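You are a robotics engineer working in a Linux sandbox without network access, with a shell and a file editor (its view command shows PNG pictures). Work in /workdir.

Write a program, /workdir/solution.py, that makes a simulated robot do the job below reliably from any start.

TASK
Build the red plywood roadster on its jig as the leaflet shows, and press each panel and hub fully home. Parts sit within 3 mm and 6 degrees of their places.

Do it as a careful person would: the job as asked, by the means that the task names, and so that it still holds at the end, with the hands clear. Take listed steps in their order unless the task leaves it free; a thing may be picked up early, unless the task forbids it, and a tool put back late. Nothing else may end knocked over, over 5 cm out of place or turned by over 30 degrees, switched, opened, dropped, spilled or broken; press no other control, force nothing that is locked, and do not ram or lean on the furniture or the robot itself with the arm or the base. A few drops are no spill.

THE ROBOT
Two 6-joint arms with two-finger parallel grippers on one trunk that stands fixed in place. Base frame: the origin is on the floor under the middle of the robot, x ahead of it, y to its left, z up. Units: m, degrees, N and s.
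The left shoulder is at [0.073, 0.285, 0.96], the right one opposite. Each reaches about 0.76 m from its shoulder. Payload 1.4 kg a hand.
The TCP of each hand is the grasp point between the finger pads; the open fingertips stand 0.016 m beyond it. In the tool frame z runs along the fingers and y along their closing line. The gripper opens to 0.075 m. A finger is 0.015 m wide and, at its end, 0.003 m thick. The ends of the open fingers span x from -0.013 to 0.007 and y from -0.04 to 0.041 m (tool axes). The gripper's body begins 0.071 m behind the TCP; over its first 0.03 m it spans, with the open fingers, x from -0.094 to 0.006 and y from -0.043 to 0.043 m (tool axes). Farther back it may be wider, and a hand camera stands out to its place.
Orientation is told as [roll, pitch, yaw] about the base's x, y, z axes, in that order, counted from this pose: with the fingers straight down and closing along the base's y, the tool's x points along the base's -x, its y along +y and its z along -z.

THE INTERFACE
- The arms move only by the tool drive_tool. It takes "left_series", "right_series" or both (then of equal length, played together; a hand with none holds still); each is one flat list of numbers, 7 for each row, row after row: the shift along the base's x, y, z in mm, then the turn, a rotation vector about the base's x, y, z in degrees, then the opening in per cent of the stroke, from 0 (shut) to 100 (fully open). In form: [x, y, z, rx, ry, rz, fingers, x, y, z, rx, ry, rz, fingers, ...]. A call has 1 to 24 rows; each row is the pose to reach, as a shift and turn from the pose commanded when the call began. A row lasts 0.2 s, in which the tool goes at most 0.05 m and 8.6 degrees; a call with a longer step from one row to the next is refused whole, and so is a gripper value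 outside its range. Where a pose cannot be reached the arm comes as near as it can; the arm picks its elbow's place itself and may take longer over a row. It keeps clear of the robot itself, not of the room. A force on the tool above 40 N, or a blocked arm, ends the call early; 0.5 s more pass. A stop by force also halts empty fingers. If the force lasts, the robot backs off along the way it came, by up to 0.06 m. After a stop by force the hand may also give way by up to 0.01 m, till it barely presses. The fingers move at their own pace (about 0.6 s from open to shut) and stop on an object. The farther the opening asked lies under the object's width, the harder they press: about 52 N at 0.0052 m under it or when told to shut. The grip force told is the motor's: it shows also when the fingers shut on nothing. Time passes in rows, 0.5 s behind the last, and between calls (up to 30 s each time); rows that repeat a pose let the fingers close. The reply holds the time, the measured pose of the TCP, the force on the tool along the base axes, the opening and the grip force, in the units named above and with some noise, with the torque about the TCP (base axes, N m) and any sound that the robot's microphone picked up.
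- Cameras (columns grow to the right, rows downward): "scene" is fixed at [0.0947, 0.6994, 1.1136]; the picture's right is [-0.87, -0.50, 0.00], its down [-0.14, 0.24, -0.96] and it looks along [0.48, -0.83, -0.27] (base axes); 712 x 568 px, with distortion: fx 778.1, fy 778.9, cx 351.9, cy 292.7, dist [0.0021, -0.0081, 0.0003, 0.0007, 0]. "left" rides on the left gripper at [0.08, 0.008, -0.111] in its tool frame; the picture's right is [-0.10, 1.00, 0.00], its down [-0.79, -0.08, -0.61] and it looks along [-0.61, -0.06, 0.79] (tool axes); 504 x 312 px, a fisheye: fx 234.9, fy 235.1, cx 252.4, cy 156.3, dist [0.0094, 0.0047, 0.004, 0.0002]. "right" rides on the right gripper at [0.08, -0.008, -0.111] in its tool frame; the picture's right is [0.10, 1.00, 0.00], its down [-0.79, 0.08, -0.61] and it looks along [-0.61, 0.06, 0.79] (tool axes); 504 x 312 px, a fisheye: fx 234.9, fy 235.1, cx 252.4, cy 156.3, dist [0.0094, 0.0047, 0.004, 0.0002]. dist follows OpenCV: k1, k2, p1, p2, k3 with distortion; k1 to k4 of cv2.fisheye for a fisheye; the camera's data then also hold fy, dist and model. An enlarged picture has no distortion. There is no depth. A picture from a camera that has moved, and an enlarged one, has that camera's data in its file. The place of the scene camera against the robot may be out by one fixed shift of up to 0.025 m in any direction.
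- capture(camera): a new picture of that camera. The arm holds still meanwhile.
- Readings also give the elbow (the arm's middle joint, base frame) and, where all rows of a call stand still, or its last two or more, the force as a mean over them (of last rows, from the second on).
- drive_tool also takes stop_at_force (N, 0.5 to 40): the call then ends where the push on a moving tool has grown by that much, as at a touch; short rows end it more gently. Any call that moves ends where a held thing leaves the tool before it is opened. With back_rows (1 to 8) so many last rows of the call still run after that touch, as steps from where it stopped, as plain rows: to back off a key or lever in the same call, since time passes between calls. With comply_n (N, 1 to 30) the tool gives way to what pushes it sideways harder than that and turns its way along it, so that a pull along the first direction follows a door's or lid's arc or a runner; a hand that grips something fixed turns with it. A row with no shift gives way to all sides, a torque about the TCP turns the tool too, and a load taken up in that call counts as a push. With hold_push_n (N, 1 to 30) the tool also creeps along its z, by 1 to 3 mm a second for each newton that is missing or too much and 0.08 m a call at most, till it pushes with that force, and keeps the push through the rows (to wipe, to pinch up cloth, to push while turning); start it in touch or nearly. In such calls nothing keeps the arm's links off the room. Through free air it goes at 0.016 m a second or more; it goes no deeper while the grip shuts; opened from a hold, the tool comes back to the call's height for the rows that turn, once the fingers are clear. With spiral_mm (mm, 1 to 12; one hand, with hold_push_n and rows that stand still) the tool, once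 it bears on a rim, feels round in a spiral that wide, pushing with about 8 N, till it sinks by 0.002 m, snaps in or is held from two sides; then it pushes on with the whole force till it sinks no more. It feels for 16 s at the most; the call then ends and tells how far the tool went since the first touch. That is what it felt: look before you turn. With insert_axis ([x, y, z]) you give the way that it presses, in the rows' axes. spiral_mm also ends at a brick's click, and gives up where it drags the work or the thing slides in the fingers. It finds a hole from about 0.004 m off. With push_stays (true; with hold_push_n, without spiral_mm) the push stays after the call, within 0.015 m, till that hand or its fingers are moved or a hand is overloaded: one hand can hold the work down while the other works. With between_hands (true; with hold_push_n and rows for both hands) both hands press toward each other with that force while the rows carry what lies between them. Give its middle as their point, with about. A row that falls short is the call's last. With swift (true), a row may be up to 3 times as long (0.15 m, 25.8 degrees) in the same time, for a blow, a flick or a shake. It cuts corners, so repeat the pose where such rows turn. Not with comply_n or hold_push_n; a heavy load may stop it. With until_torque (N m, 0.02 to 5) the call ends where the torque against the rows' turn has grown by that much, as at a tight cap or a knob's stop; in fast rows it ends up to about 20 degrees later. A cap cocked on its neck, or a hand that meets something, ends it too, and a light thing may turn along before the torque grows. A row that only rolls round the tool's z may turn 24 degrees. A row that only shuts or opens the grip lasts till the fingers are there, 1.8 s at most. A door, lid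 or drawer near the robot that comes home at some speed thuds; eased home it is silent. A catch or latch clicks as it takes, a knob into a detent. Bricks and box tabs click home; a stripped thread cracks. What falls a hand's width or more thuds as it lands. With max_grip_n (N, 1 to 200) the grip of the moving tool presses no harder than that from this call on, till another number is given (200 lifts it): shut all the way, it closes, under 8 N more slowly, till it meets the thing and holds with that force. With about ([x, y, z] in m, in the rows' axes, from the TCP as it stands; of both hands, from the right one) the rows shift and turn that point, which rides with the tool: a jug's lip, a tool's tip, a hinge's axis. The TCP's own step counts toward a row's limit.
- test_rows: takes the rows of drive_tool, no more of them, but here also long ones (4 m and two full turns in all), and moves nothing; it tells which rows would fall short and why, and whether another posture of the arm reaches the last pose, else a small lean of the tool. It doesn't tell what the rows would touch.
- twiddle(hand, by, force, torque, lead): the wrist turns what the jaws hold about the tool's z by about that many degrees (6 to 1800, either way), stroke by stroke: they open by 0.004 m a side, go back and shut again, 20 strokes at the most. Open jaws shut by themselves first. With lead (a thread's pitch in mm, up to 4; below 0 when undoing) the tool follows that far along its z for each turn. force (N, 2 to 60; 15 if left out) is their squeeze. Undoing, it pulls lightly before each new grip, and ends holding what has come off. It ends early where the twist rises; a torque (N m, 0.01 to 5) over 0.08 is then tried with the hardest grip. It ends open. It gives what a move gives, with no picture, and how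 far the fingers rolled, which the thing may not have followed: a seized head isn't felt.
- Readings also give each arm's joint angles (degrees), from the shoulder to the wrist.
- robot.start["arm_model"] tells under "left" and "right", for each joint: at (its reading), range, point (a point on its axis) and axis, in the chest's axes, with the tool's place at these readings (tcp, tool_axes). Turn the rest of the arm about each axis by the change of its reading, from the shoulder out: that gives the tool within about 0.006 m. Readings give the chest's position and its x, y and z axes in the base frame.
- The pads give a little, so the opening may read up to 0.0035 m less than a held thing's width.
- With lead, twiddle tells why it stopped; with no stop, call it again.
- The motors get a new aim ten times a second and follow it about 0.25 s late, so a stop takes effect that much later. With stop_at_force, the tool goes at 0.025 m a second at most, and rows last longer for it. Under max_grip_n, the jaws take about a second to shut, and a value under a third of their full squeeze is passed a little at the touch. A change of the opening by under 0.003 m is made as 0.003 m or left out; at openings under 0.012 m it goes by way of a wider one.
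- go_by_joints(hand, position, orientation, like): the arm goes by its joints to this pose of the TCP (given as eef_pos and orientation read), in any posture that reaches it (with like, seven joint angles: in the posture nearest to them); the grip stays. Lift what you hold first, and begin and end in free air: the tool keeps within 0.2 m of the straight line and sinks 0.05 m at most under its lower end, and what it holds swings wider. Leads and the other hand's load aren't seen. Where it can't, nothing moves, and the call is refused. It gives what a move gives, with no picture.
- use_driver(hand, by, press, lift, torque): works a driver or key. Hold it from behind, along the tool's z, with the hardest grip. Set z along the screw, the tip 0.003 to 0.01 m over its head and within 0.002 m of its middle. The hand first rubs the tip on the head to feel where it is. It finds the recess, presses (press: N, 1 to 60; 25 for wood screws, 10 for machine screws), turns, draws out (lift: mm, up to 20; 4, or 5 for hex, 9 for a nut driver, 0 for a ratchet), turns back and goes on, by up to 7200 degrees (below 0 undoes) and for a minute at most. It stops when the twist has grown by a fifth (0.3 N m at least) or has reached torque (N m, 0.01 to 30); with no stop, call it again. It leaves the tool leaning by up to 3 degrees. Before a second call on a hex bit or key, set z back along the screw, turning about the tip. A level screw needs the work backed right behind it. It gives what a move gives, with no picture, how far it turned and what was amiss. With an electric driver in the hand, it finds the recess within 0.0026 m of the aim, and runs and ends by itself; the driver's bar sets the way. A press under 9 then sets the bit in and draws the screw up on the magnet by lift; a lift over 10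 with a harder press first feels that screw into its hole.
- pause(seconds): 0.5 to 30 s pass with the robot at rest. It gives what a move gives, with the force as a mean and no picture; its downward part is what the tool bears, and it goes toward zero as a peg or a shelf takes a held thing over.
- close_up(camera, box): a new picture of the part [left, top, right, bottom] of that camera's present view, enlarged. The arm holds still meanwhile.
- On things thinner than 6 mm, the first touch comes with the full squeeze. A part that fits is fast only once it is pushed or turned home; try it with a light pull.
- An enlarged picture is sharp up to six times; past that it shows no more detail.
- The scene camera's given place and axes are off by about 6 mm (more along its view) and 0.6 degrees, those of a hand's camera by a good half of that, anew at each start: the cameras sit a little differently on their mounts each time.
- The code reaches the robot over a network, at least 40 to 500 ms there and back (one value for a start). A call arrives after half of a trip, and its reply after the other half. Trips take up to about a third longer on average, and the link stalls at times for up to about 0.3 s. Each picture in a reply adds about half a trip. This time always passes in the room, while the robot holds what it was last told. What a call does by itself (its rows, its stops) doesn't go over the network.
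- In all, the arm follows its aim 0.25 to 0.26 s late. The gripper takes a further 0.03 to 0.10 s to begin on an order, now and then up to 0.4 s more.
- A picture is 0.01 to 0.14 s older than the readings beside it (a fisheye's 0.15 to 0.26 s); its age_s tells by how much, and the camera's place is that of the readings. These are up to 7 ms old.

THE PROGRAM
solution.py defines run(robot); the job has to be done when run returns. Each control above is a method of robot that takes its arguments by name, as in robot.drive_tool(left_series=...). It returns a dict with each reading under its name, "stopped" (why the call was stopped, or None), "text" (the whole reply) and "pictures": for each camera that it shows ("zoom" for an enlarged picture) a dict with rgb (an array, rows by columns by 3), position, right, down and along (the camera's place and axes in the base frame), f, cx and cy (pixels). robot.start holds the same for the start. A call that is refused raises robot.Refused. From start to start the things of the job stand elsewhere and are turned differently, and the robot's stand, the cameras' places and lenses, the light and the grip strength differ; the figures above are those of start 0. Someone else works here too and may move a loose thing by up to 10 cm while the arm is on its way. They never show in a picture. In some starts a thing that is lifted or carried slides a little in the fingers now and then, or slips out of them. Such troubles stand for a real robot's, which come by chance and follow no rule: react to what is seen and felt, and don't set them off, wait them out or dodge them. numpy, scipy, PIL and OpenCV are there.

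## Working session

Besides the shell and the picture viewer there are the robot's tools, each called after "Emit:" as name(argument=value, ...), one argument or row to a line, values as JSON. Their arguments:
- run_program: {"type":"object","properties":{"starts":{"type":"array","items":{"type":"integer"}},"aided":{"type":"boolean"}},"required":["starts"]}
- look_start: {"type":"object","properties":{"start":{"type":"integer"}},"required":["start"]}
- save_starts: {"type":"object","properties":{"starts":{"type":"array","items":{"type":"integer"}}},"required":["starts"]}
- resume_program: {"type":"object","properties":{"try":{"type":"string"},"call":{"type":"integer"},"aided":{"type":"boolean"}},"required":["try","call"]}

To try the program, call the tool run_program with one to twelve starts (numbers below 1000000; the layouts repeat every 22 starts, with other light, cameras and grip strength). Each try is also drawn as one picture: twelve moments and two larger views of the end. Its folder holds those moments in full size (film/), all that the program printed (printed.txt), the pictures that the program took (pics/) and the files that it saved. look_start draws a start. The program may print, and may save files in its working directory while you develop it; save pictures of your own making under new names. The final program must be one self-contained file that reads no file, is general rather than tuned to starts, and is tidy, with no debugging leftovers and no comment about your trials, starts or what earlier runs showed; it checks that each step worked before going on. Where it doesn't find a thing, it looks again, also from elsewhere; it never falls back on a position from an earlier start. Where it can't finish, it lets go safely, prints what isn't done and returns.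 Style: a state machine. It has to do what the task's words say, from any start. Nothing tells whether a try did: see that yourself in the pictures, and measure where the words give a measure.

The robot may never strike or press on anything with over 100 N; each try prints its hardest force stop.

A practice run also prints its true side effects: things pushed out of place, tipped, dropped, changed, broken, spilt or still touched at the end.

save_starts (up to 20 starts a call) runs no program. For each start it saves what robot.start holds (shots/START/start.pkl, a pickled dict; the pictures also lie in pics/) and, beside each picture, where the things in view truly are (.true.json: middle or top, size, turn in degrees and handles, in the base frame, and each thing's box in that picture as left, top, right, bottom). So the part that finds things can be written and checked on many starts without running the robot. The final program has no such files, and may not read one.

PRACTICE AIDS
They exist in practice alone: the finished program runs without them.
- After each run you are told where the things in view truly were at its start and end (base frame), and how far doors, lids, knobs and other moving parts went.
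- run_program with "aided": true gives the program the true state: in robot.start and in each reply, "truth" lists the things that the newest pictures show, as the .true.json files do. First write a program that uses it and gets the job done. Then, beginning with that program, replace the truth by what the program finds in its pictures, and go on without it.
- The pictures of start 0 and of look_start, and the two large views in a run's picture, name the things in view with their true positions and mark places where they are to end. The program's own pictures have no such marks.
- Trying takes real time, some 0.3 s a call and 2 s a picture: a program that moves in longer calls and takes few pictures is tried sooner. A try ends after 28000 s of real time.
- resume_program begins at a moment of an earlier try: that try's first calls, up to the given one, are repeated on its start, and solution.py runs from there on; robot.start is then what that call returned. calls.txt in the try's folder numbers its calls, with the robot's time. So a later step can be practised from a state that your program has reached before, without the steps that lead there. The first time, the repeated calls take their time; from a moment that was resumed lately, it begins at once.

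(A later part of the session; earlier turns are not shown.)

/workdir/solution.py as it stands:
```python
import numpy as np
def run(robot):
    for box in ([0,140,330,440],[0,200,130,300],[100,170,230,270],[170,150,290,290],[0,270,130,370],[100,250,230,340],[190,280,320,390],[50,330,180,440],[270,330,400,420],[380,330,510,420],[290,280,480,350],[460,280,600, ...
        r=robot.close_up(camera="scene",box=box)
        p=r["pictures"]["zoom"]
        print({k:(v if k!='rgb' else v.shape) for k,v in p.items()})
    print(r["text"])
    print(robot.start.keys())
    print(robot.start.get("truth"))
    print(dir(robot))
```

View /workdir/runs/003_start0/film.png

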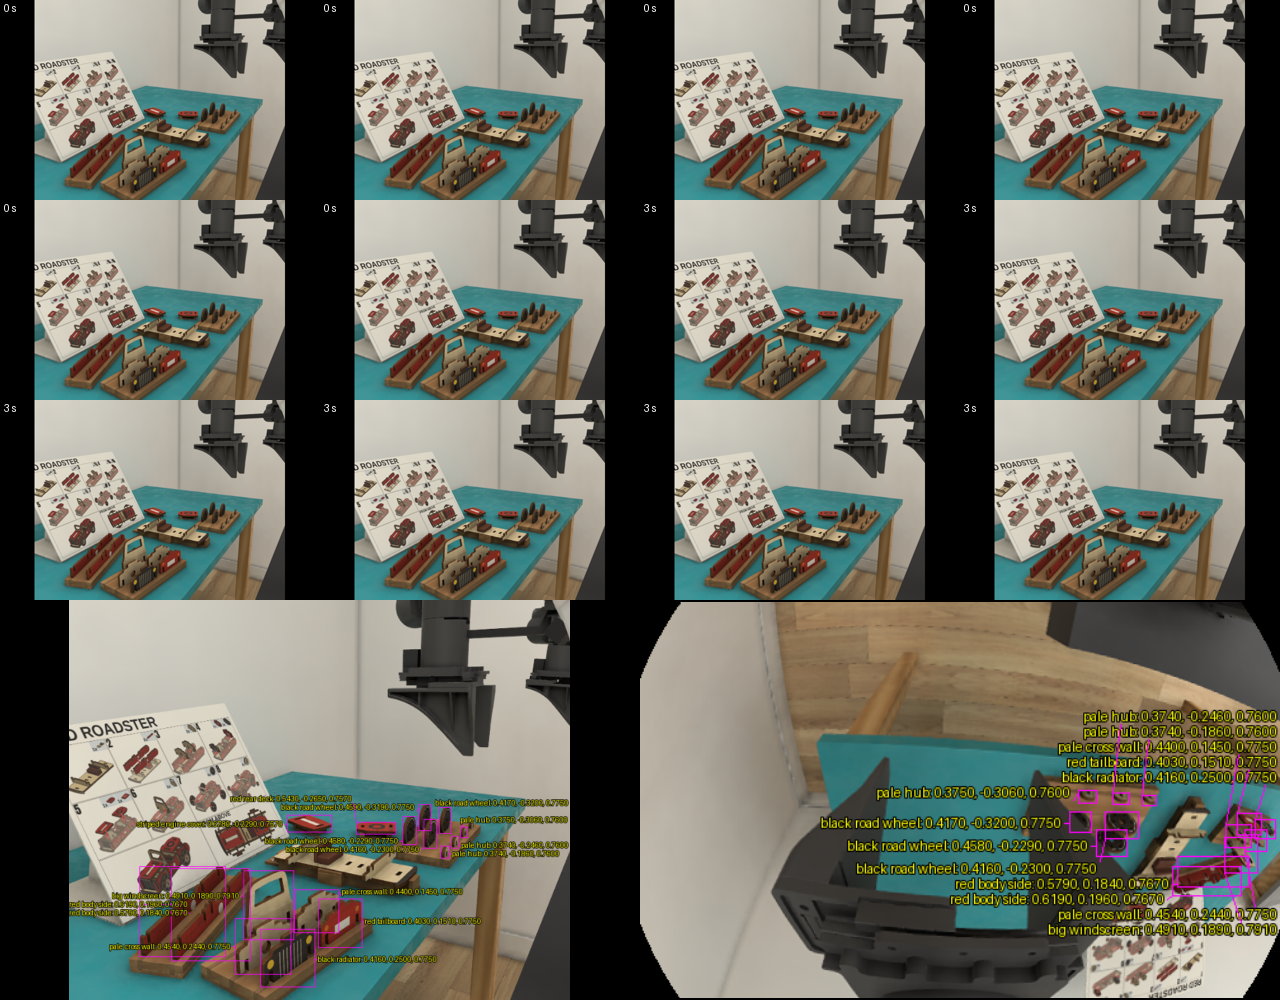

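View /workdir/runs/003_start0/pics/001_zoom.png

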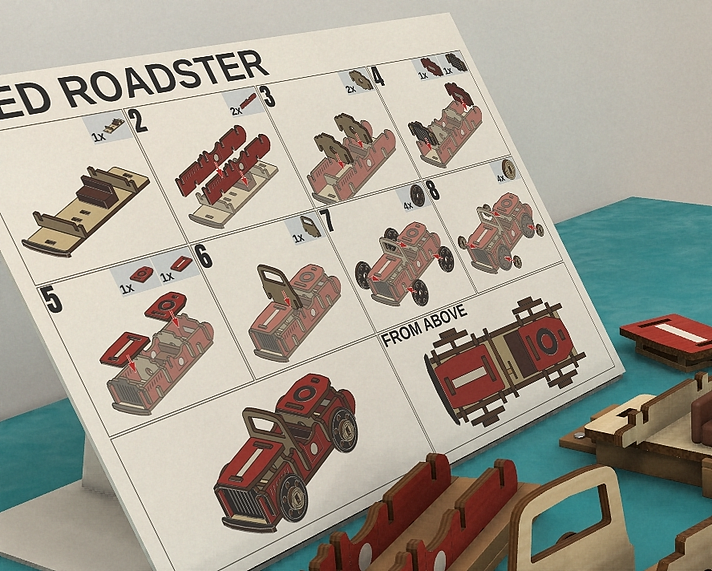

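View /workdir/runs/003_start0/pics/002_zoom.png

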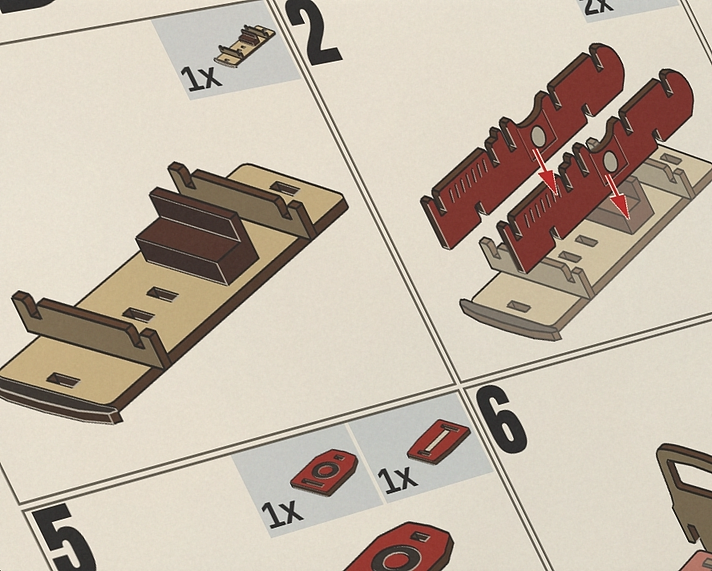

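View /workdir/runs/003_start0/pics/009_zoom.png

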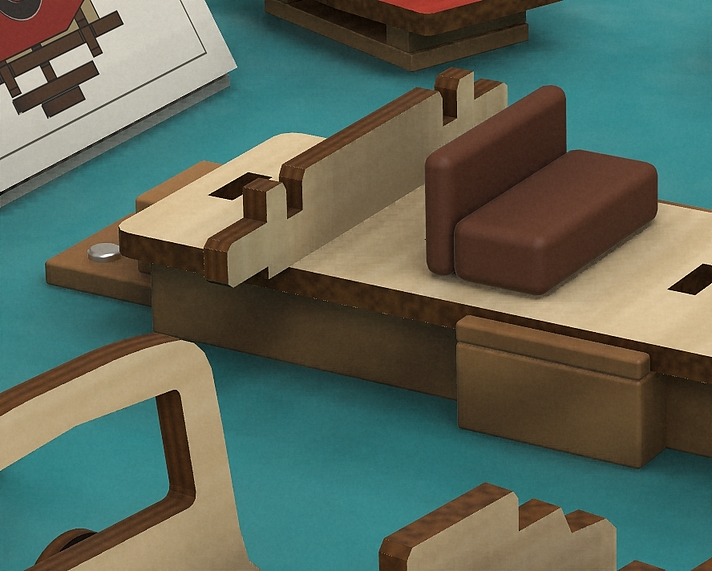

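View /workdir/runs/003_start0/pics/010_zoom.png

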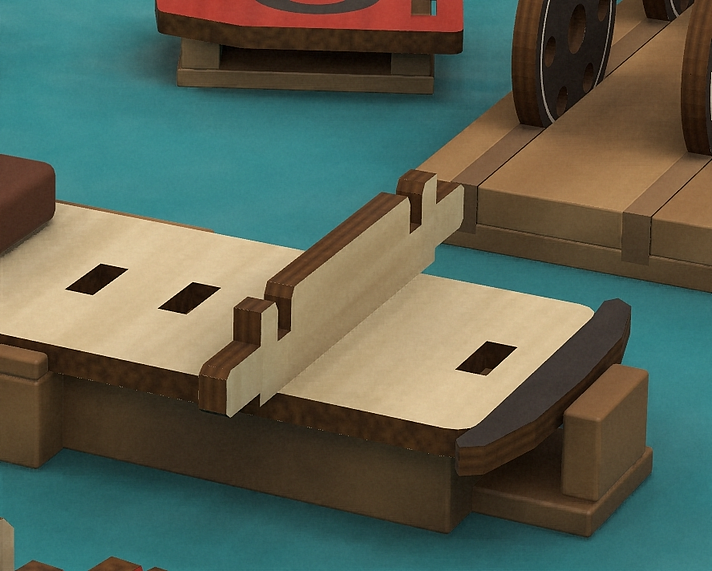

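View /workdir/runs/003_start0/pics/012_zoom.png

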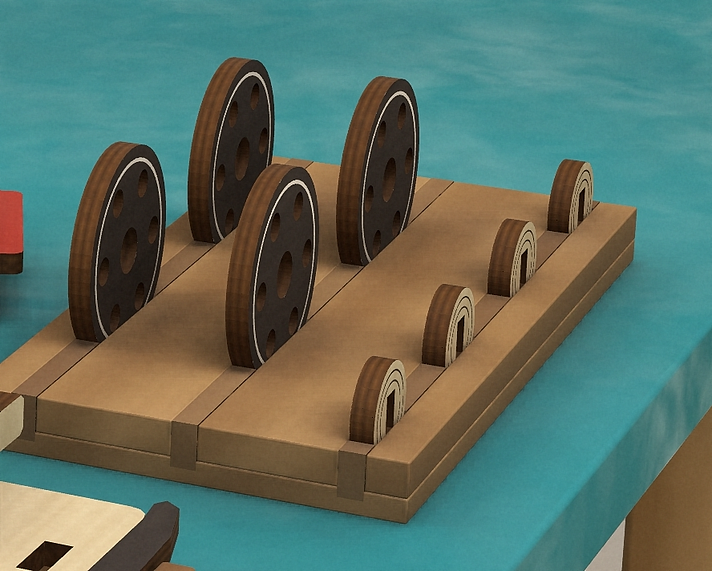

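View /workdir/runs/003_start0/pics/014_zoom.png

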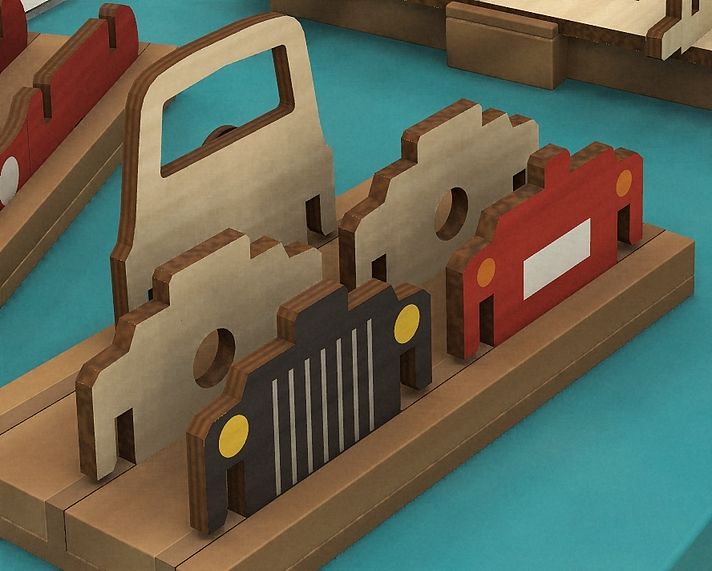

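View /workdir/runs/003_start0/pics/003_zoom.png

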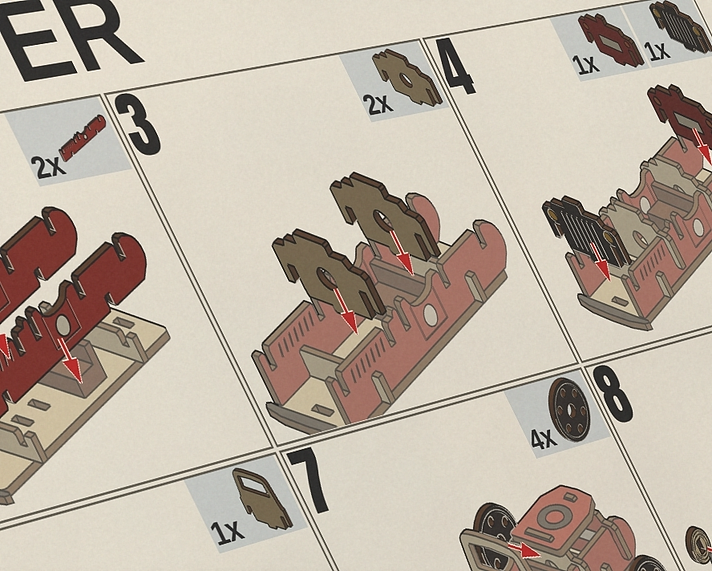

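View /workdir/runs/003_start0/pics/004_zoom.png

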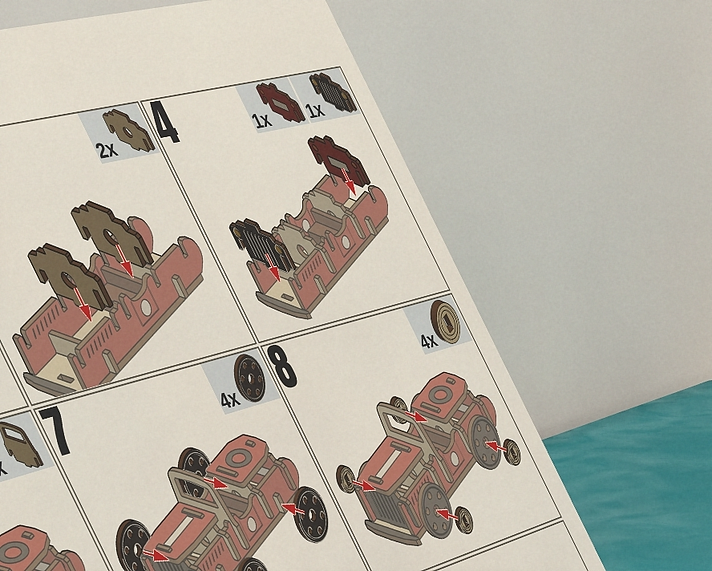

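View /workdir/runs/003_start0/pics/005_zoom.png

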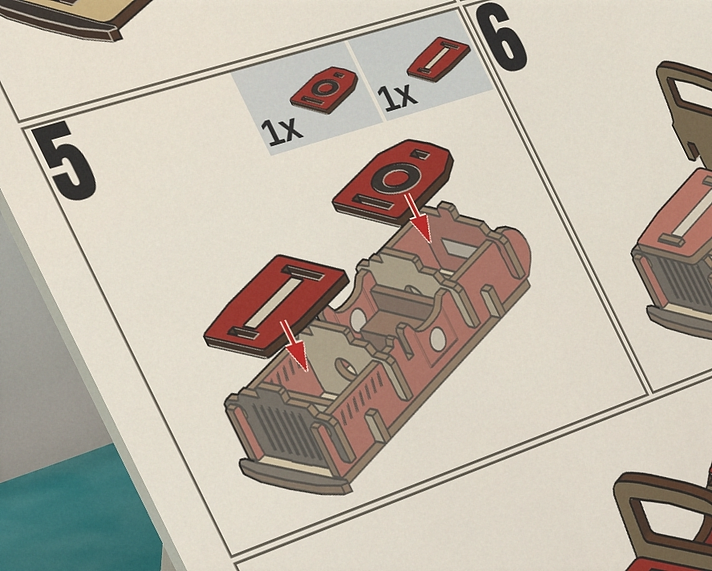

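View /workdir/runs/003_start0/pics/007_zoom.png

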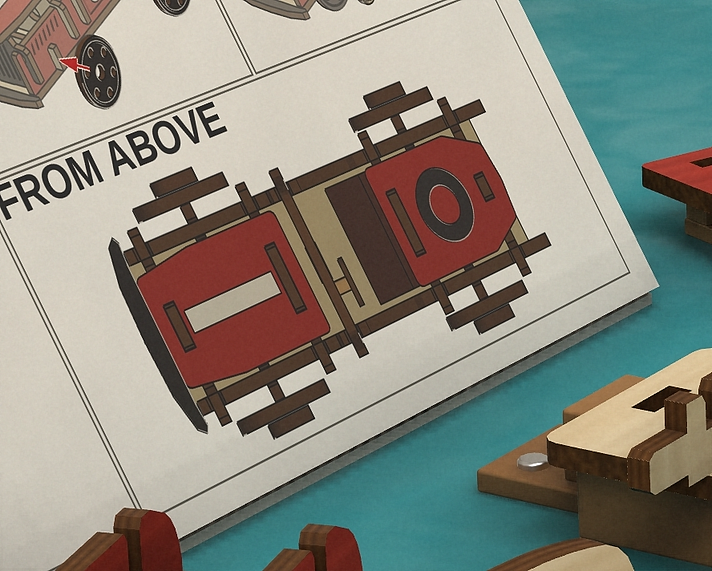

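View /workdir/runs/003_start0/pics/008_zoom.png

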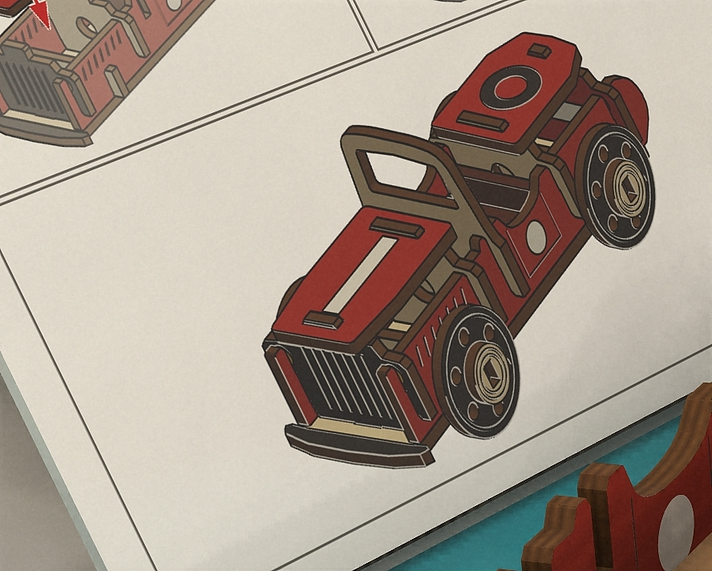

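View /workdir/runs/003_start0/pics/011_zoom.png

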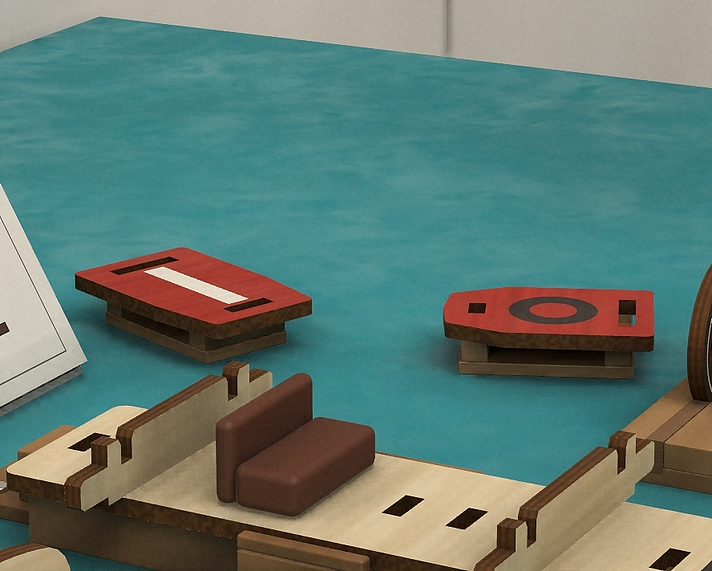

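View /workdir/runs/003_start0/pics/013_zoom.png

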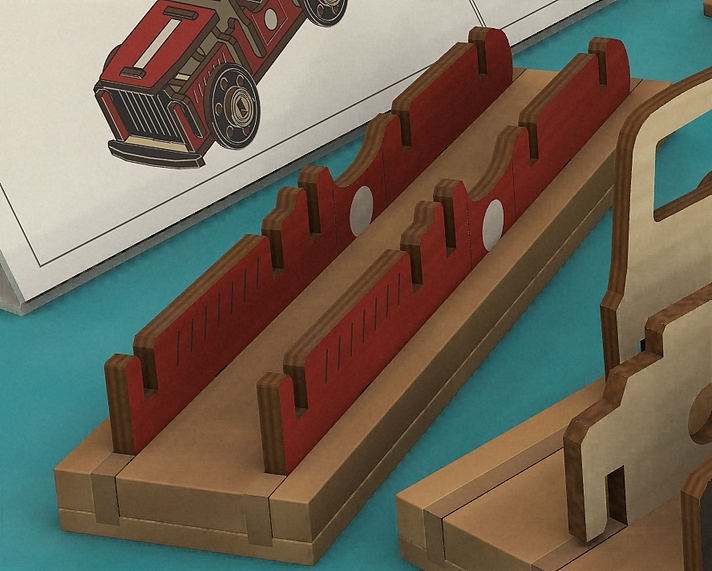

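```bash
cd /workdir && python3 -c "
import pickle, json, numpy as np, cv2
ims=[];
for s in range(20):
    d=pickle.load(open(f'shots/{s}/start.pkl','rb'))
    im=d['pictures']['scene']['rgb'][150:,:].copy()
    im=cv2.resize(im,None,fx=0.62,fy=0.62,interpolation=cv2.INTER_AREA)
    cv2.putText(im,str(s),(5,20),0,0.7,(0,0,255),2)
    ims.append(im)
    T={}
    for c in ('scene','left','right'):
        for t in json.load(open(f'shots/{s}/pics/000_{c}.true.json'))['things']:
            T[(t['name'],tuple(t['centre']))]=t
    print(s,d['left_eef_pos'],d['right_eef_pos'],d['pictures']['scene']['position'], d['chest position'])
    print('   ','; '.join('%s %s %d'%(k[0].split()[-1],' '.join('%d'%(1000*v) for v in k[1]),t['yaw']) for k,t in sorted(T.items()) if k[0].split()[-1] not in ('wall','tailboard','hub') or s<2))
g=np.vstack([np.hstack(ims[i*4:i*4+4]) for i in range(5)])
cv2.imwrite('pics/all.png',g[:,:,::-1])
"
```

```text
0 [0.2744, 0.0182, 1.0024] [0.219, -0.5076, 0.9732] [0.0947 0.6994 1.1136] [-0.0, -0.0, 0.9599]
    windscreen 491 189 791 -98; radiator 416 250 775 -98; wheel 416 -230 775 -89; wheel 417 -320 775 -89; wheel 458 -229 775 -89; wheel 459 -319 775 -89; wall 440 145 775 -98; wall 454 244 775 -98; hub 374 -246 760 91; hub 374 -186 760 91; hub 375 -306 760 91; side 579 184 767 -164; side 619 196 767 -164; deck 543 -265 757 -67; tailboard 403 151 775 -98; cover 678 -229 757 -111
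1 [0.3091, 0.1304, 1.0078] [0.2985, -0.1448, 1.0063] [0.1368 0.8204 1.2284] [-0.0001, -0.0001, 0.9599]
    windscreen 482 315 791 -83; radiator 394 355 775 -83; wheel 427 -110 775 -83; wheel 438 -200 775 -83; wheel 469 -105 775 -83; wheel 480 -194 775 -83; wall 432 359 775 -83; wall 443 260 775 -83; hub 380 -71 760 97; hub 387 -130 760 97; hub 395 -190 760 97; side 618 289 767 -168; side 659 298 767 -168; deck 704 -195 757 -108; tailboard 405 256 775 -83; cover 667 -96 757 -106
2 [0.296, 0.1509, 1.022] [0.3053, -0.1381, 1.0179] [-0.0927  1.1439  1.4043] [-0.0002, -0.0, 0.96]
    windscreen 524 413 791 -89; radiator 440 461 775 -89; wheel 474 -184 775 -96; wheel 484 -94 775 -96; wheel 516 -188 775 -96; wheel 525 -99 775 -96; side 649 360 767 -174; side 691 364 767 -174; deck 740 -218 757 -113; cover 671 -82 757 -127
3 [0.2748, 0.0128, 0.9767] [0.3268, -0.3521, 0.9749] [0.2927 0.7836 1.1876] [0.0002, 0.0001, 0.96]
    windscreen 425 143 791 -100; radiator 352 206 775 -100; wheel 375 -368 775 -100; wheel 390 -280 775 -100; wheel 417 -375 775 -100; wheel 432 -286 775 -100; side 539 185 767 -154; side 577 204 767 -154; deck 607 -444 757 -116; cover 523 -329 757 -109
4 [0.3051, 0.1375, 0.9756] [0.3156, -0.1099, 0.9761] [0.2861 0.9424 1.1296] [-0.0, 0.0001, 0.9601]
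    windscreen 462 374 791 -96; radiator 385 433 775 -96; wheel 433 -253 775 -90; wheel 433 -163 775 -90; wheel 475 -253 775 -90; wheel 475 -163 775 -90; side 532 376 767 -175; side 574 379 767 -175; deck 602 -249 757 -54; cover 658 -114 757 -74
5 [0.3039, 0.3863, 0.9731] [0.288, -0.2737, 1.013] [ 0.3114 -0.9327  1.0646] [-0.0, -0.0001, 0.9598]
    windscreen 457 155 791 -89; radiator 373 203 775 -89; wheel 419 -329 775 -95; wheel 428 -239 775 -95; wheel 461 -333 775 -95; wheel 470 -243 775 -95; side 569 106 767 -167; side 610 115 767 -167; deck 585 -448 757 -89; cover 569 -245 757 -83
6 [0.2794, 0.4287, 0.9729] [0.2351, -0.4907, 0.9733] [0.32   0.8889 1.0803] [0.0, -0.0002, 0.9599]
    windscreen 537 241 791 -98; radiator 462 301 775 -98; wheel 461 -199 775 -87; wheel 465 -289 775 -87; wheel 503 -197 775 -87; wheel 507 -287 775 -87; side 642 220 767 169; side 683 212 767 169; deck 744 -300 757 -125; cover 615 -179 757 -109
7 [0.2848, 0.4191, 0.974] [0.3269, -0.2228, 0.9758] [ 0.2582 -0.824   1.1136] [0.0, -0.0, 0.9601]
    windscreen 522 225 791 -84; radiator 434 265 775 -84; wheel 458 -294 775 -90; wheel 459 -204 775 -90; wheel 500 -294 775 -90; wheel 501 -204 775 -90; side 667 244 767 -177; side 709 246 767 -177; deck 647 -345 757 -68; cover 601 -169 757 -66
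8 [0.2982, 0.3998, 0.9725] [0.3141, -0.2432, 0.9744] [ 0.0654 -0.8036  1.1932] [0.0, -0.0, 0.9599]
    windscreen 473 212 791 -79; radiator 382 244 775 -79; wheel 415 -330 775 -97; wheel 426 -240 775 -97; wheel 456 -335 775 -97; wheel 468 -246 775 -97; side 553 95 767 -177; side 595 97 767 -177; deck 690 -395 757 -95; cover 624 -276 757 -69
9 [0.3142, 0.1187, 0.9757] [0.2996, -0.1423, 0.9756] [-0.012   0.8084  1.1502] [0.0, -0.0001, 0.9599]
    windscreen 489 309 791 -80; radiator 399 344 775 -80; wheel 422 -95 775 -81; wheel 437 -183 775 -81; wheel 464 -88 775 -81; wheel 478 -177 775 -81; side 633 382 767 -176; side 675 385 767 -176; deck 588 -256 757 -101; cover 618 -5 757 -115
10 [0.2883, 0.4302, 0.9948] [0.2362, -0.4921, 0.9939] [-0.472  -0.8349  1.304 ] [0.0002, -0.0, 0.96]
    windscreen 471 190 791 -84; radiator 384 232 775 -84; wheel 427 -247 775 -100; wheel 443 -158 775 -100; wheel 469 -254 775 -100; wheel 484 -165 775 -100; side 563 318 767 165; side 604 307 767 165; deck 576 -241 757 -65; cover 687 -154 757 -100
11 [0.2725, 0.0371, 0.9773] [0.3055, -0.2547, 1.0264] [ 0.1561 -0.8662  1.2356] [0.0, -0.0, 0.96]
    windscreen 435 181 791 -98; radiator 360 242 775 -98; wheel 353 -317 775 -91; wheel 355 -227 775 -91; wheel 395 -318 775 -91; wheel 397 -228 775 -91; side 564 218 767 -172; side 606 224 767 -172; deck 590 -382 757 -111; cover 524 -155 757 -112
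12 [0.3124, 0.11, 0.9767] [0.3035, -0.139, 1.0041] [ 0.0383 -0.7345  1.1482] [-0.0001, 0.0001, 0.96]
    windscreen 450 310 791 -87; radiator 365 356 775 -87; wheel 437 -156 775 -88; wheel 440 -246 775 -88; wheel 479 -155 775 -88; wheel 482 -245 775 -88; side 554 191 767 179; side 596 190 767 179; deck 604 -327 757 -87; cover 604 -158 757 -98
13 [0.2992, 0.1554, 1.0017] [0.275, -0.4458, 0.9973] [0.2071 0.9007 1.2322] [0.0001, 0.0, 0.9601]
    windscreen 491 330 791 -91; radiator 409 381 775 -91; wheel 431 -69 775 -83; wheel 442 -159 775 -83; wheel 473 -64 775 -83; wheel 484 -153 775 -83; side 639 381 767 176; side 681 377 767 176; deck 610 -114 757 -87; cover 654 -19 757 -124
14 [0.2997, 0.1471, 0.9748] [0.3049, -0.1318, 0.9753] [ 0.2129 -0.6898  1.0892] [-0.0002, 0.0001, 0.96]
    windscreen 490 261 791 -98; radiator 415 322 775 -98; wheel 420 -99 775 -77; wheel 440 -186 775 -77; wheel 461 -89 775 -77; wheel 481 -177 775 -77; side 586 274 767 -164; side 627 285 767 -164; deck 629 -167 757 -116; cover 638 -73 757 -97
15 [0.2639, 0.4638, 0.992] [0.2617, -0.4634, 1.0073] [0.072  0.3552 2.1458] [-0.0001, 0.0001, 0.9599]
    windscreen 487 268 791 -89; radiator 403 316 775 -89; wheel 413 -114 775 -86; wheel 419 -204 775 -86; wheel 455 -111 775 -86; wheel 461 -201 775 -86; side 593 406 767 -174; side 635 410 767 -174; deck 556 -149 757 -58; cover 560 -30 757 -118
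16 [0.2738, 0.0241, 0.9777] [0.295, -0.314, 0.9743] [ 0.3575 -0.9322  1.2262] [-0.0002, -0.0001, 0.96]
    windscreen 479 193 791 -90; radiator 396 243 775 -90; wheel 435 -436 775 -95; wheel 443 -346 775 -95; wheel 477 -440 775 -95; wheel 484 -350 775 -95; side 605 164 767 177; side 647 162 767 177; deck 588 -327 757 -80; cover 585 -223 757 -110
17 [0.3097, 0.1309, 1.006] [0.2493, -0.4778, 1.0004] [0.2542 1.1558 1.4097] [-0.0002, 0.0001, 0.9601]
    windscreen 414 354 791 -99; radiator 340 416 775 -99; wheel 382 -181 775 -81; wheel 395 -270 775 -81; wheel 423 -175 775 -81; wheel 437 -264 775 -81; side 534 301 767 -159; side 573 316 767 -159; deck 528 -312 757 -76; cover 558 -130 757 -58
18 [0.323, 0.0967, 0.9764] [0.2419, -0.4842, 0.9716] [0.3583 0.8425 1.2245] [0.0, -0.0001, 0.96]
    windscreen 550 306 791 -92; radiator 469 359 775 -92; wheel 485 -211 775 -82; wheel 497 -300 775 -82; wheel 526 -205 775 -82; wheel 539 -294 775 -82; side 621 192 767 178; side 663 190 767 178; deck 757 -286 757 -98; cover 636 -135 757 -68
19 [0.2986, 0.3904, 0.9737] [0.3164, -0.3198, 0.9753] [ 0.4017 -0.8592  1.2134] [-0.0001, 0.0002, 0.9599]
    windscreen 532 107 791 -98; radiator 458 169 775 -98; wheel 496 -281 775 -88; wheel 499 -371 775 -88; wheel 538 -279 775 -88; wheel 541 -369 775 -88; side 677 130 767 175; side 718 126 767 175; deck 714 -330 757 -97; cover 688 -217 757 -65
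```

View /workdir/pics/all.png

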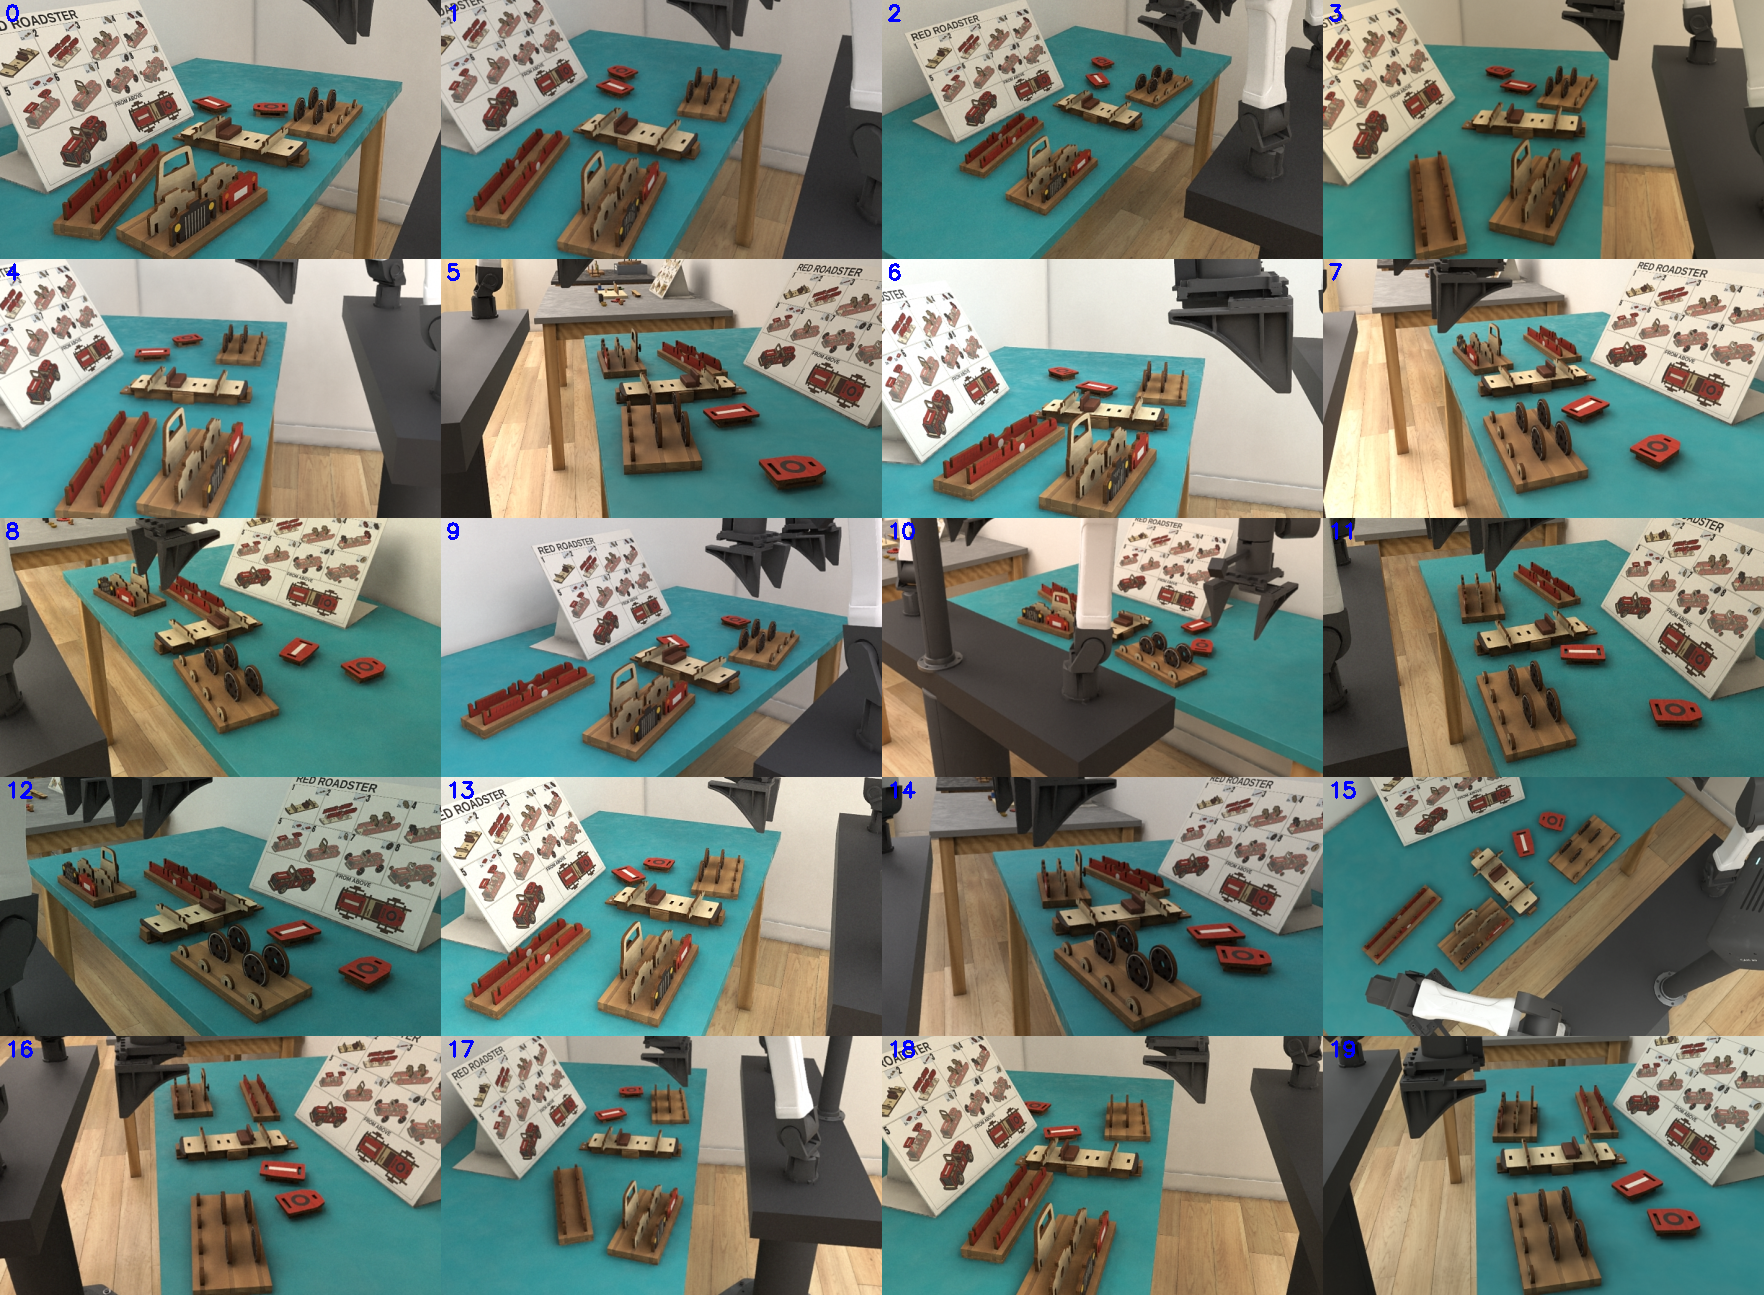

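```bash
mkdir -p /workdir/dev && cd /workdir && cat > dev/base0.py <<'EOF'
import numpy as np, time, pickle
from scipy.spatial.transform import Rotation as Rot
R0=np.diag([-1.,1,-1])
def rpy(r,p,y): return Rot.from_euler('xyz',[r,p,y],degrees=True).as_matrix()@R0
class B:
    def __init__(s,robot):
        s.r=robot; s.last=robot.start; s.g={h:min(100,robot.start[h+'_grip_width']/0.075*100) for h in('left','right')}; s.log=[]; s.n=0
    def pose(s,h):
        return np.array(s.last[h+'_eef_pos'])*1000, rpy(*s.last[h+'_orientation'])
    def rec(s,kind,r,**k):
        s.n+=1
        s.log.append(dict(kind=kind,n=s.n,args=k,r={a:b for a,b in r.items() if a!='pictures'},pics={c:{a:b for a,b in p.items() if a!='rgb'} for c,p in r.get('pictures',{}).items()}))
        if 'left_eef_pos' in r: s.last=r
        return r
    def rows(s,h,rows,**k):
        t=time.time()
        r=s.r.drive_tool(**{h+'_series':[float(v) for row in rows for v in row]},**k)
        r['real']=time.time()-t
        return s.rec('drive',r,h=h,rows=np.array(rows),**k)
    def rel(s,h,d,w=(0,0,0),g=None,step=30,astep=7,hold=0,**k):
        d=np.array(d,float);w=np.array(w,float)
        if g is not None: s.g[h]=g
        n=int(max(1,np.ceil(np.linalg.norm(d)/step),np.ceil(np.linalg.norm(w)/astep)))
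        while n+hold>24:
            f=20/n
            s.rows(h,[list(d*f*(i+1)/20)+list(w*f*(i+1)/20)+[s.g[h]] for i in range(20)],**k)
            d=d*(1-f);w=w*(1-f);n-=20
        return s.rows(h,[list(d*min(1,(i+1)/n))+list(w*min(1,(i+1)/n))+[s.g[h]] for i in range(n+hold)],**k)
    def goto(s,h,p,R,it=2,v=False,**k):
        for i in range(it):
            p0,Rc=s.pose(h)
            r=s.rel(h,np.array(p)-p0,Rot.from_matrix(R@Rc.T).as_rotvec(degrees=True),**k)
            p0,Rc=s.pose(h)
            if v: print(h,'err',np.round(p0-p,1),np.round(Rot.from_matrix(Rc@R.T).as_rotvec(degrees=True),1),r[h+'_force'],r['stopped'],round(r['real'],1))
        return r
    def cap(s,c):
        return s.rec('cap',s.r.capture(camera=c),c=c)
    def zoom(s,c,box):
        return s.rec('zoom',s.r.close_up(camera=c,box=box),c=c,box=box)
    def save(s): pickle.dump(s.log,open('log.pkl','wb'))
EOF
cat > dev/e1.py <<'EOF'
def run(robot):
    b=B(robot)
    r=b.goto('left',[470,0,900],rpy(0,0,0),it=4,v=True)
    print(r['text'], r.keys(), r['pictures'].keys())
    t=time.time();r=b.cap('left');print(time.time()-t);print(r['text'],r.keys())
    t=time.time();r=b.zoom('left',[126,40,378,196]);print(time.time()-t);print(r['text'],{k:(v if k!='rgb' else v.shape) for k,v in r['pictures']['zoom'].items()})
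    r=b.zoom('left',[0,0,504,312]);print({k:(v if k!='rgb' else v.shape) for k,v in r['pictures']['zoom'].items()})
    r=b.zoom('left',[380,0,500,100]);print({k:(v if k!='rgb' else v.shape) for k,v in r['pictures']['zoom'].items()})
    r=b.zoom('left',[210,130,294,182]);print({k:(v if k!='rgb' else v.shape) for k,v in r['pictures']['zoom'].items()})
    for d in ([1,0,0],[1,0,0],[1,0,0],[1,0,0],[-1,0,0],[-1,0,0],[-1,0,0],[-1,0,0],[-1,0,0],[-1,0,0],[0,1,0],[0,1,0],[0,1,0],[0,1,0],[0,-1,0],[0,-1,0],[0,-1,0],[0,-1,0],[0,-1,0],[0,-1,0],[0,0,1],[0,0,1],[0,0,1],[0,0,1],[0,0,1],[0,0,1],[0,0,-1],[0,0,-1],[0,0,-1],[0,0,-1],[0,0,-1],[0,0,-1]):
        r=b.rel('left',np.array(d)*2)
        print(d,r['left_eef_pos'],r['left_orientation'],r['left_force'],r['time'],round(r['real'],2))
    b.rel('left',[0,0,0],g=0,hold=3)
    b.cap('left')
    b.zoom('left',[126,100,378,256])
    b.save()
EOF
cat dev/base0.py dev/e1.py > solution.py
```

```text
(no output)
```

Emit:
run_program(
  starts=[0],
)

```text
start 0: the program ran to its end; ended at 36 s after 44 calls; force stops 0; side effects: none; picture: runs/004_start0/film.png
truly, at the start (base frame, m): black road wheel middle [0.416, -0.23, 0.775], turned -89.0 degrees; black road wheel middle [0.417, -0.32, 0.775], turned -89.0 degrees; black road wheel middle [0.458, -0.229, 0.775], turned -89.0 degrees; black road wheel middle [0.459, -0.319, 0.775], turned -89.0 degrees; red body side middle [0.579, 0.184, 0.767], turned -164.0 degrees; red body side middle [0.619, 0.196, 0.767], turned -164.0 degrees; black radiator middle [0.416, 0.25, 0.775], turned -98.0 degrees; red tailboard middle [0.403, 0.151, 0.775], turned -98.0 degrees; pale cross wall middle [0.454, 0.244, 0.775], turned -98.0 degrees; pale cross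 wall middle [0.44, 0.145, 0.775], turned -98.0 degrees; big windscreen middle [0.491, 0.189, 0.791], turned -98.0 degrees; striped engine cover middle [0.678, -0.229, 0.757], turned -111.0 degrees; red rear deck middle [0.543, -0.265, 0.757], turned -67.0 degrees; pale hub middle [0.374, -0.186, 0.76], turned 91.0 degrees; pale hub middle [0.374, -0.246, 0.76], turned 91.0 degrees; pale hub middle [0.375, -0.306, 0.76], turned 91.0 degrees
truly, at the end (base frame, m): black road wheel middle [0.416, -0.23, 0.775], turned -89.0 degrees; black road wheel middle [0.417, -0.32, 0.775], turned -89.0 degrees; black road wheel middle [0.458, -0.229, 0.775], turned -89.0 degrees; black road wheel middle [0.459, -0.319, 0.775], turned -89.0 degrees; red body side middle [0.579, 0.184, 0.767], turned -164.0 degrees; red body side middle [0.619, 0.196, 0.767], turned -164.0 degrees; black radiator middle [0.416, 0.25, 0.775], turned -98.0 degrees; red tailboard middle [0.403, 0.151, 0.775], turned -98.0 degrees; pale cross wall middle [0.454, 0.244, 0.775], turned -98.0 degrees; pale cross wall middle [0.44, 0.145, 0.775], turned -98.0 degrees; big windscreen middle [0.491, 0.189, 0.791], turned -98.0 degrees; striped engine cover middle [0.678, -0.229, 0.757], turned -111.0 degrees; red rear deck middle [0.543, -0.265, 0.757], turned -67.0 degrees; pale hub middle [0.374, -0.186, 0.76], turned 91.0 degrees; pale hub middle [0.374, -0.246, 0.76], turned 91.0 degrees; pale hub middle [0.375, -0.306, 0.76], turned 91.0 degrees
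 0.34
[1, 0, 0] [0.4212, -0.0003, 0.9309] [-3.1, -5.4, 0.5] [-9.0, 5.3, -4.5] 7.1 0.31
[1, 0, 0] [0.4234, 0.0002, 0.9304] [-3.2, -5.5, 0.5] [-8.7, 6.1, -4.5] 8.0 0.33
[1, 0, 0] [0.4236, 0.0002, 0.9304] [-3.2, -5.5, 0.4] [-8.5, 5.8, -3.2] 8.8 0.31
[-1, 0, 0] [0.4239, -0.0002, 0.9308] [-3.3, -5.6, 0.4] [0.4, -0.3, 1.4] 9.8 0.35
[-1, 0, 0] [0.4169, 0.0045, 0.9203] [-1.6, -3.4, 0.3] [3.8, -2.6, 0.9] 10.6 0.33
[-1, 0, 0] [0.4129, 0.0069, 0.9149] [-0.8, -2.3, 0.2] [4.9, -4.4, -0.1] 11.5 0.51
[-1, 0, 0] [0.4079, 0.01, 0.9092] [0.2, -1.0, 0.1] [8.1, -5.7, 1.0] 12.5 0.4
[-1, 0, 0] [0.4031, 0.0127, 0.9105] [0.6, -0.3, 0.1] [7.8, -5.9, 1.4] 13.4 0.34
[-1, 0, 0] [0.3989, 0.0148, 0.9116] [1.0, 0.2, 0.0] [8.0, -5.0, 1.5] 14.2 0.35
[0, 1, 0] [0.3975, 0.0171, 0.9111] [1.2, 0.5, 0.1] [7.7, -6.1, 1.7] 15.1 0.33
[0, 1, 0] [0.3946, 0.0202, 0.912] [1.5, 0.9, 0.2] [7.1, -6.0, 1.7] 15.9 0.31
[0, 1, 0] [0.3946, 0.0208, 0.9125] [1.5, 0.9, 0.2] [7.2, -6.0, 1.7] 16.8 0.51
[0, 1, 0] [0.3939, 0.0215, 0.9125] [1.5, 0.9, 0.2] [6.3, -5.8, 2.2] 17.6 0.33
[0, -1, 0] [0.3939, 0.0214, 0.9127] [1.5, 0.9, 0.2] [6.5, -5.3, 0.7] 18.6 0.37
[0, -1, 0] [0.3928, 0.0215, 0.9125] [1.5, 1.0, 0.1] [0.0, -0.1, -0.7] 19.5 0.35
[0, -1, 0] [0.3924, 0.0208, 0.9129] [1.5, 1.0, 0.0] [-2.2, 0.9, -1.8] 20.4 0.32
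[0, -1, 0] [0.3934, 0.0191, 0.9148] [1.2, 0.5, -0.1] [-2.4, 1.9, -1.7] 21.2 0.35
[0, -1, 0] [0.3962, 0.0167, 0.9183] [0.6, -0.3, -0.1] [-3.4, 2.5, -3.1] 22.1 0.52
[0, -1, 0] [0.398, 0.0149, 0.9209] [0.2, -0.8, -0.1] [-4.9, 4.2, -3.2] 22.9 0.33
[0, 0, 1] [0.3994, 0.0133, 0.9236] [-0.2, -1.3, -0.1] [-4.6, 4.4, -2.5] 23.8 0.33
[0, 0, 1] [0.4014, 0.0119, 0.9285] [-0.7, -2.0, -0.1] [-5.4, 4.2, -3.4] 24.6 0.33
[0, 0, 1] [0.4058, 0.0089, 0.9365] [-1.7, -3.4, -0.1] [-7.3, 5.8, -2.5] 25.6 0.36
[0, 0, 1] [0.4062, 0.0081, 0.9375] [-1.9, -3.6, -0.1] [-7.4, 5.9, -2.4] 26.5 0.33
[0, 0, 1] [0.4103, 0.0051, 0.9397] [-2.6, -4.5, 0.0] [-8.2, 7.6, -2.9] 27.3 0.5
[0, 0, 1] [0.4122, 0.0035, 0.9405] [-2.9, -4.9, 0.0] [-6.1, 4.3, -3.1] 28.2 0.33
[0, 0, -1] [0.4123, 0.0034, 0.9406] [-2.9, -4.9, 0.0] [-3.3, 2.7, -1.5] 29.1 0.33
[0, 0, -1] [0.4124, 0.0032, 0.9406] [-2.9, -4.9, 0.0] [0.1, 0.0, 0.7] 29.9 0.33
[0, 0, -1] [0.4098, 0.0049, 0.9367] [-2.3, -4.1, -0.1] [1.3, -1.3, 0.8] 30.8 0.34
[0, 0, -1] [0.4063, 0.0076, 0.9309] [-1.4, -2.9, -0.1] [3.7, -1.6, 0.9] 31.6 0.32
[0, 0, -1] [0.4057, 0.0079, 0.9296] [-1.3, -2.8, -0.1] [3.4, -1.7, 2.3] 32.5 0.53
[0, 0, -1] [0.4049, 0.0087, 0.9282] [-1.1, -2.5, -0.2] [3.7, -1.2, 1.7] 33.3 0.34
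```

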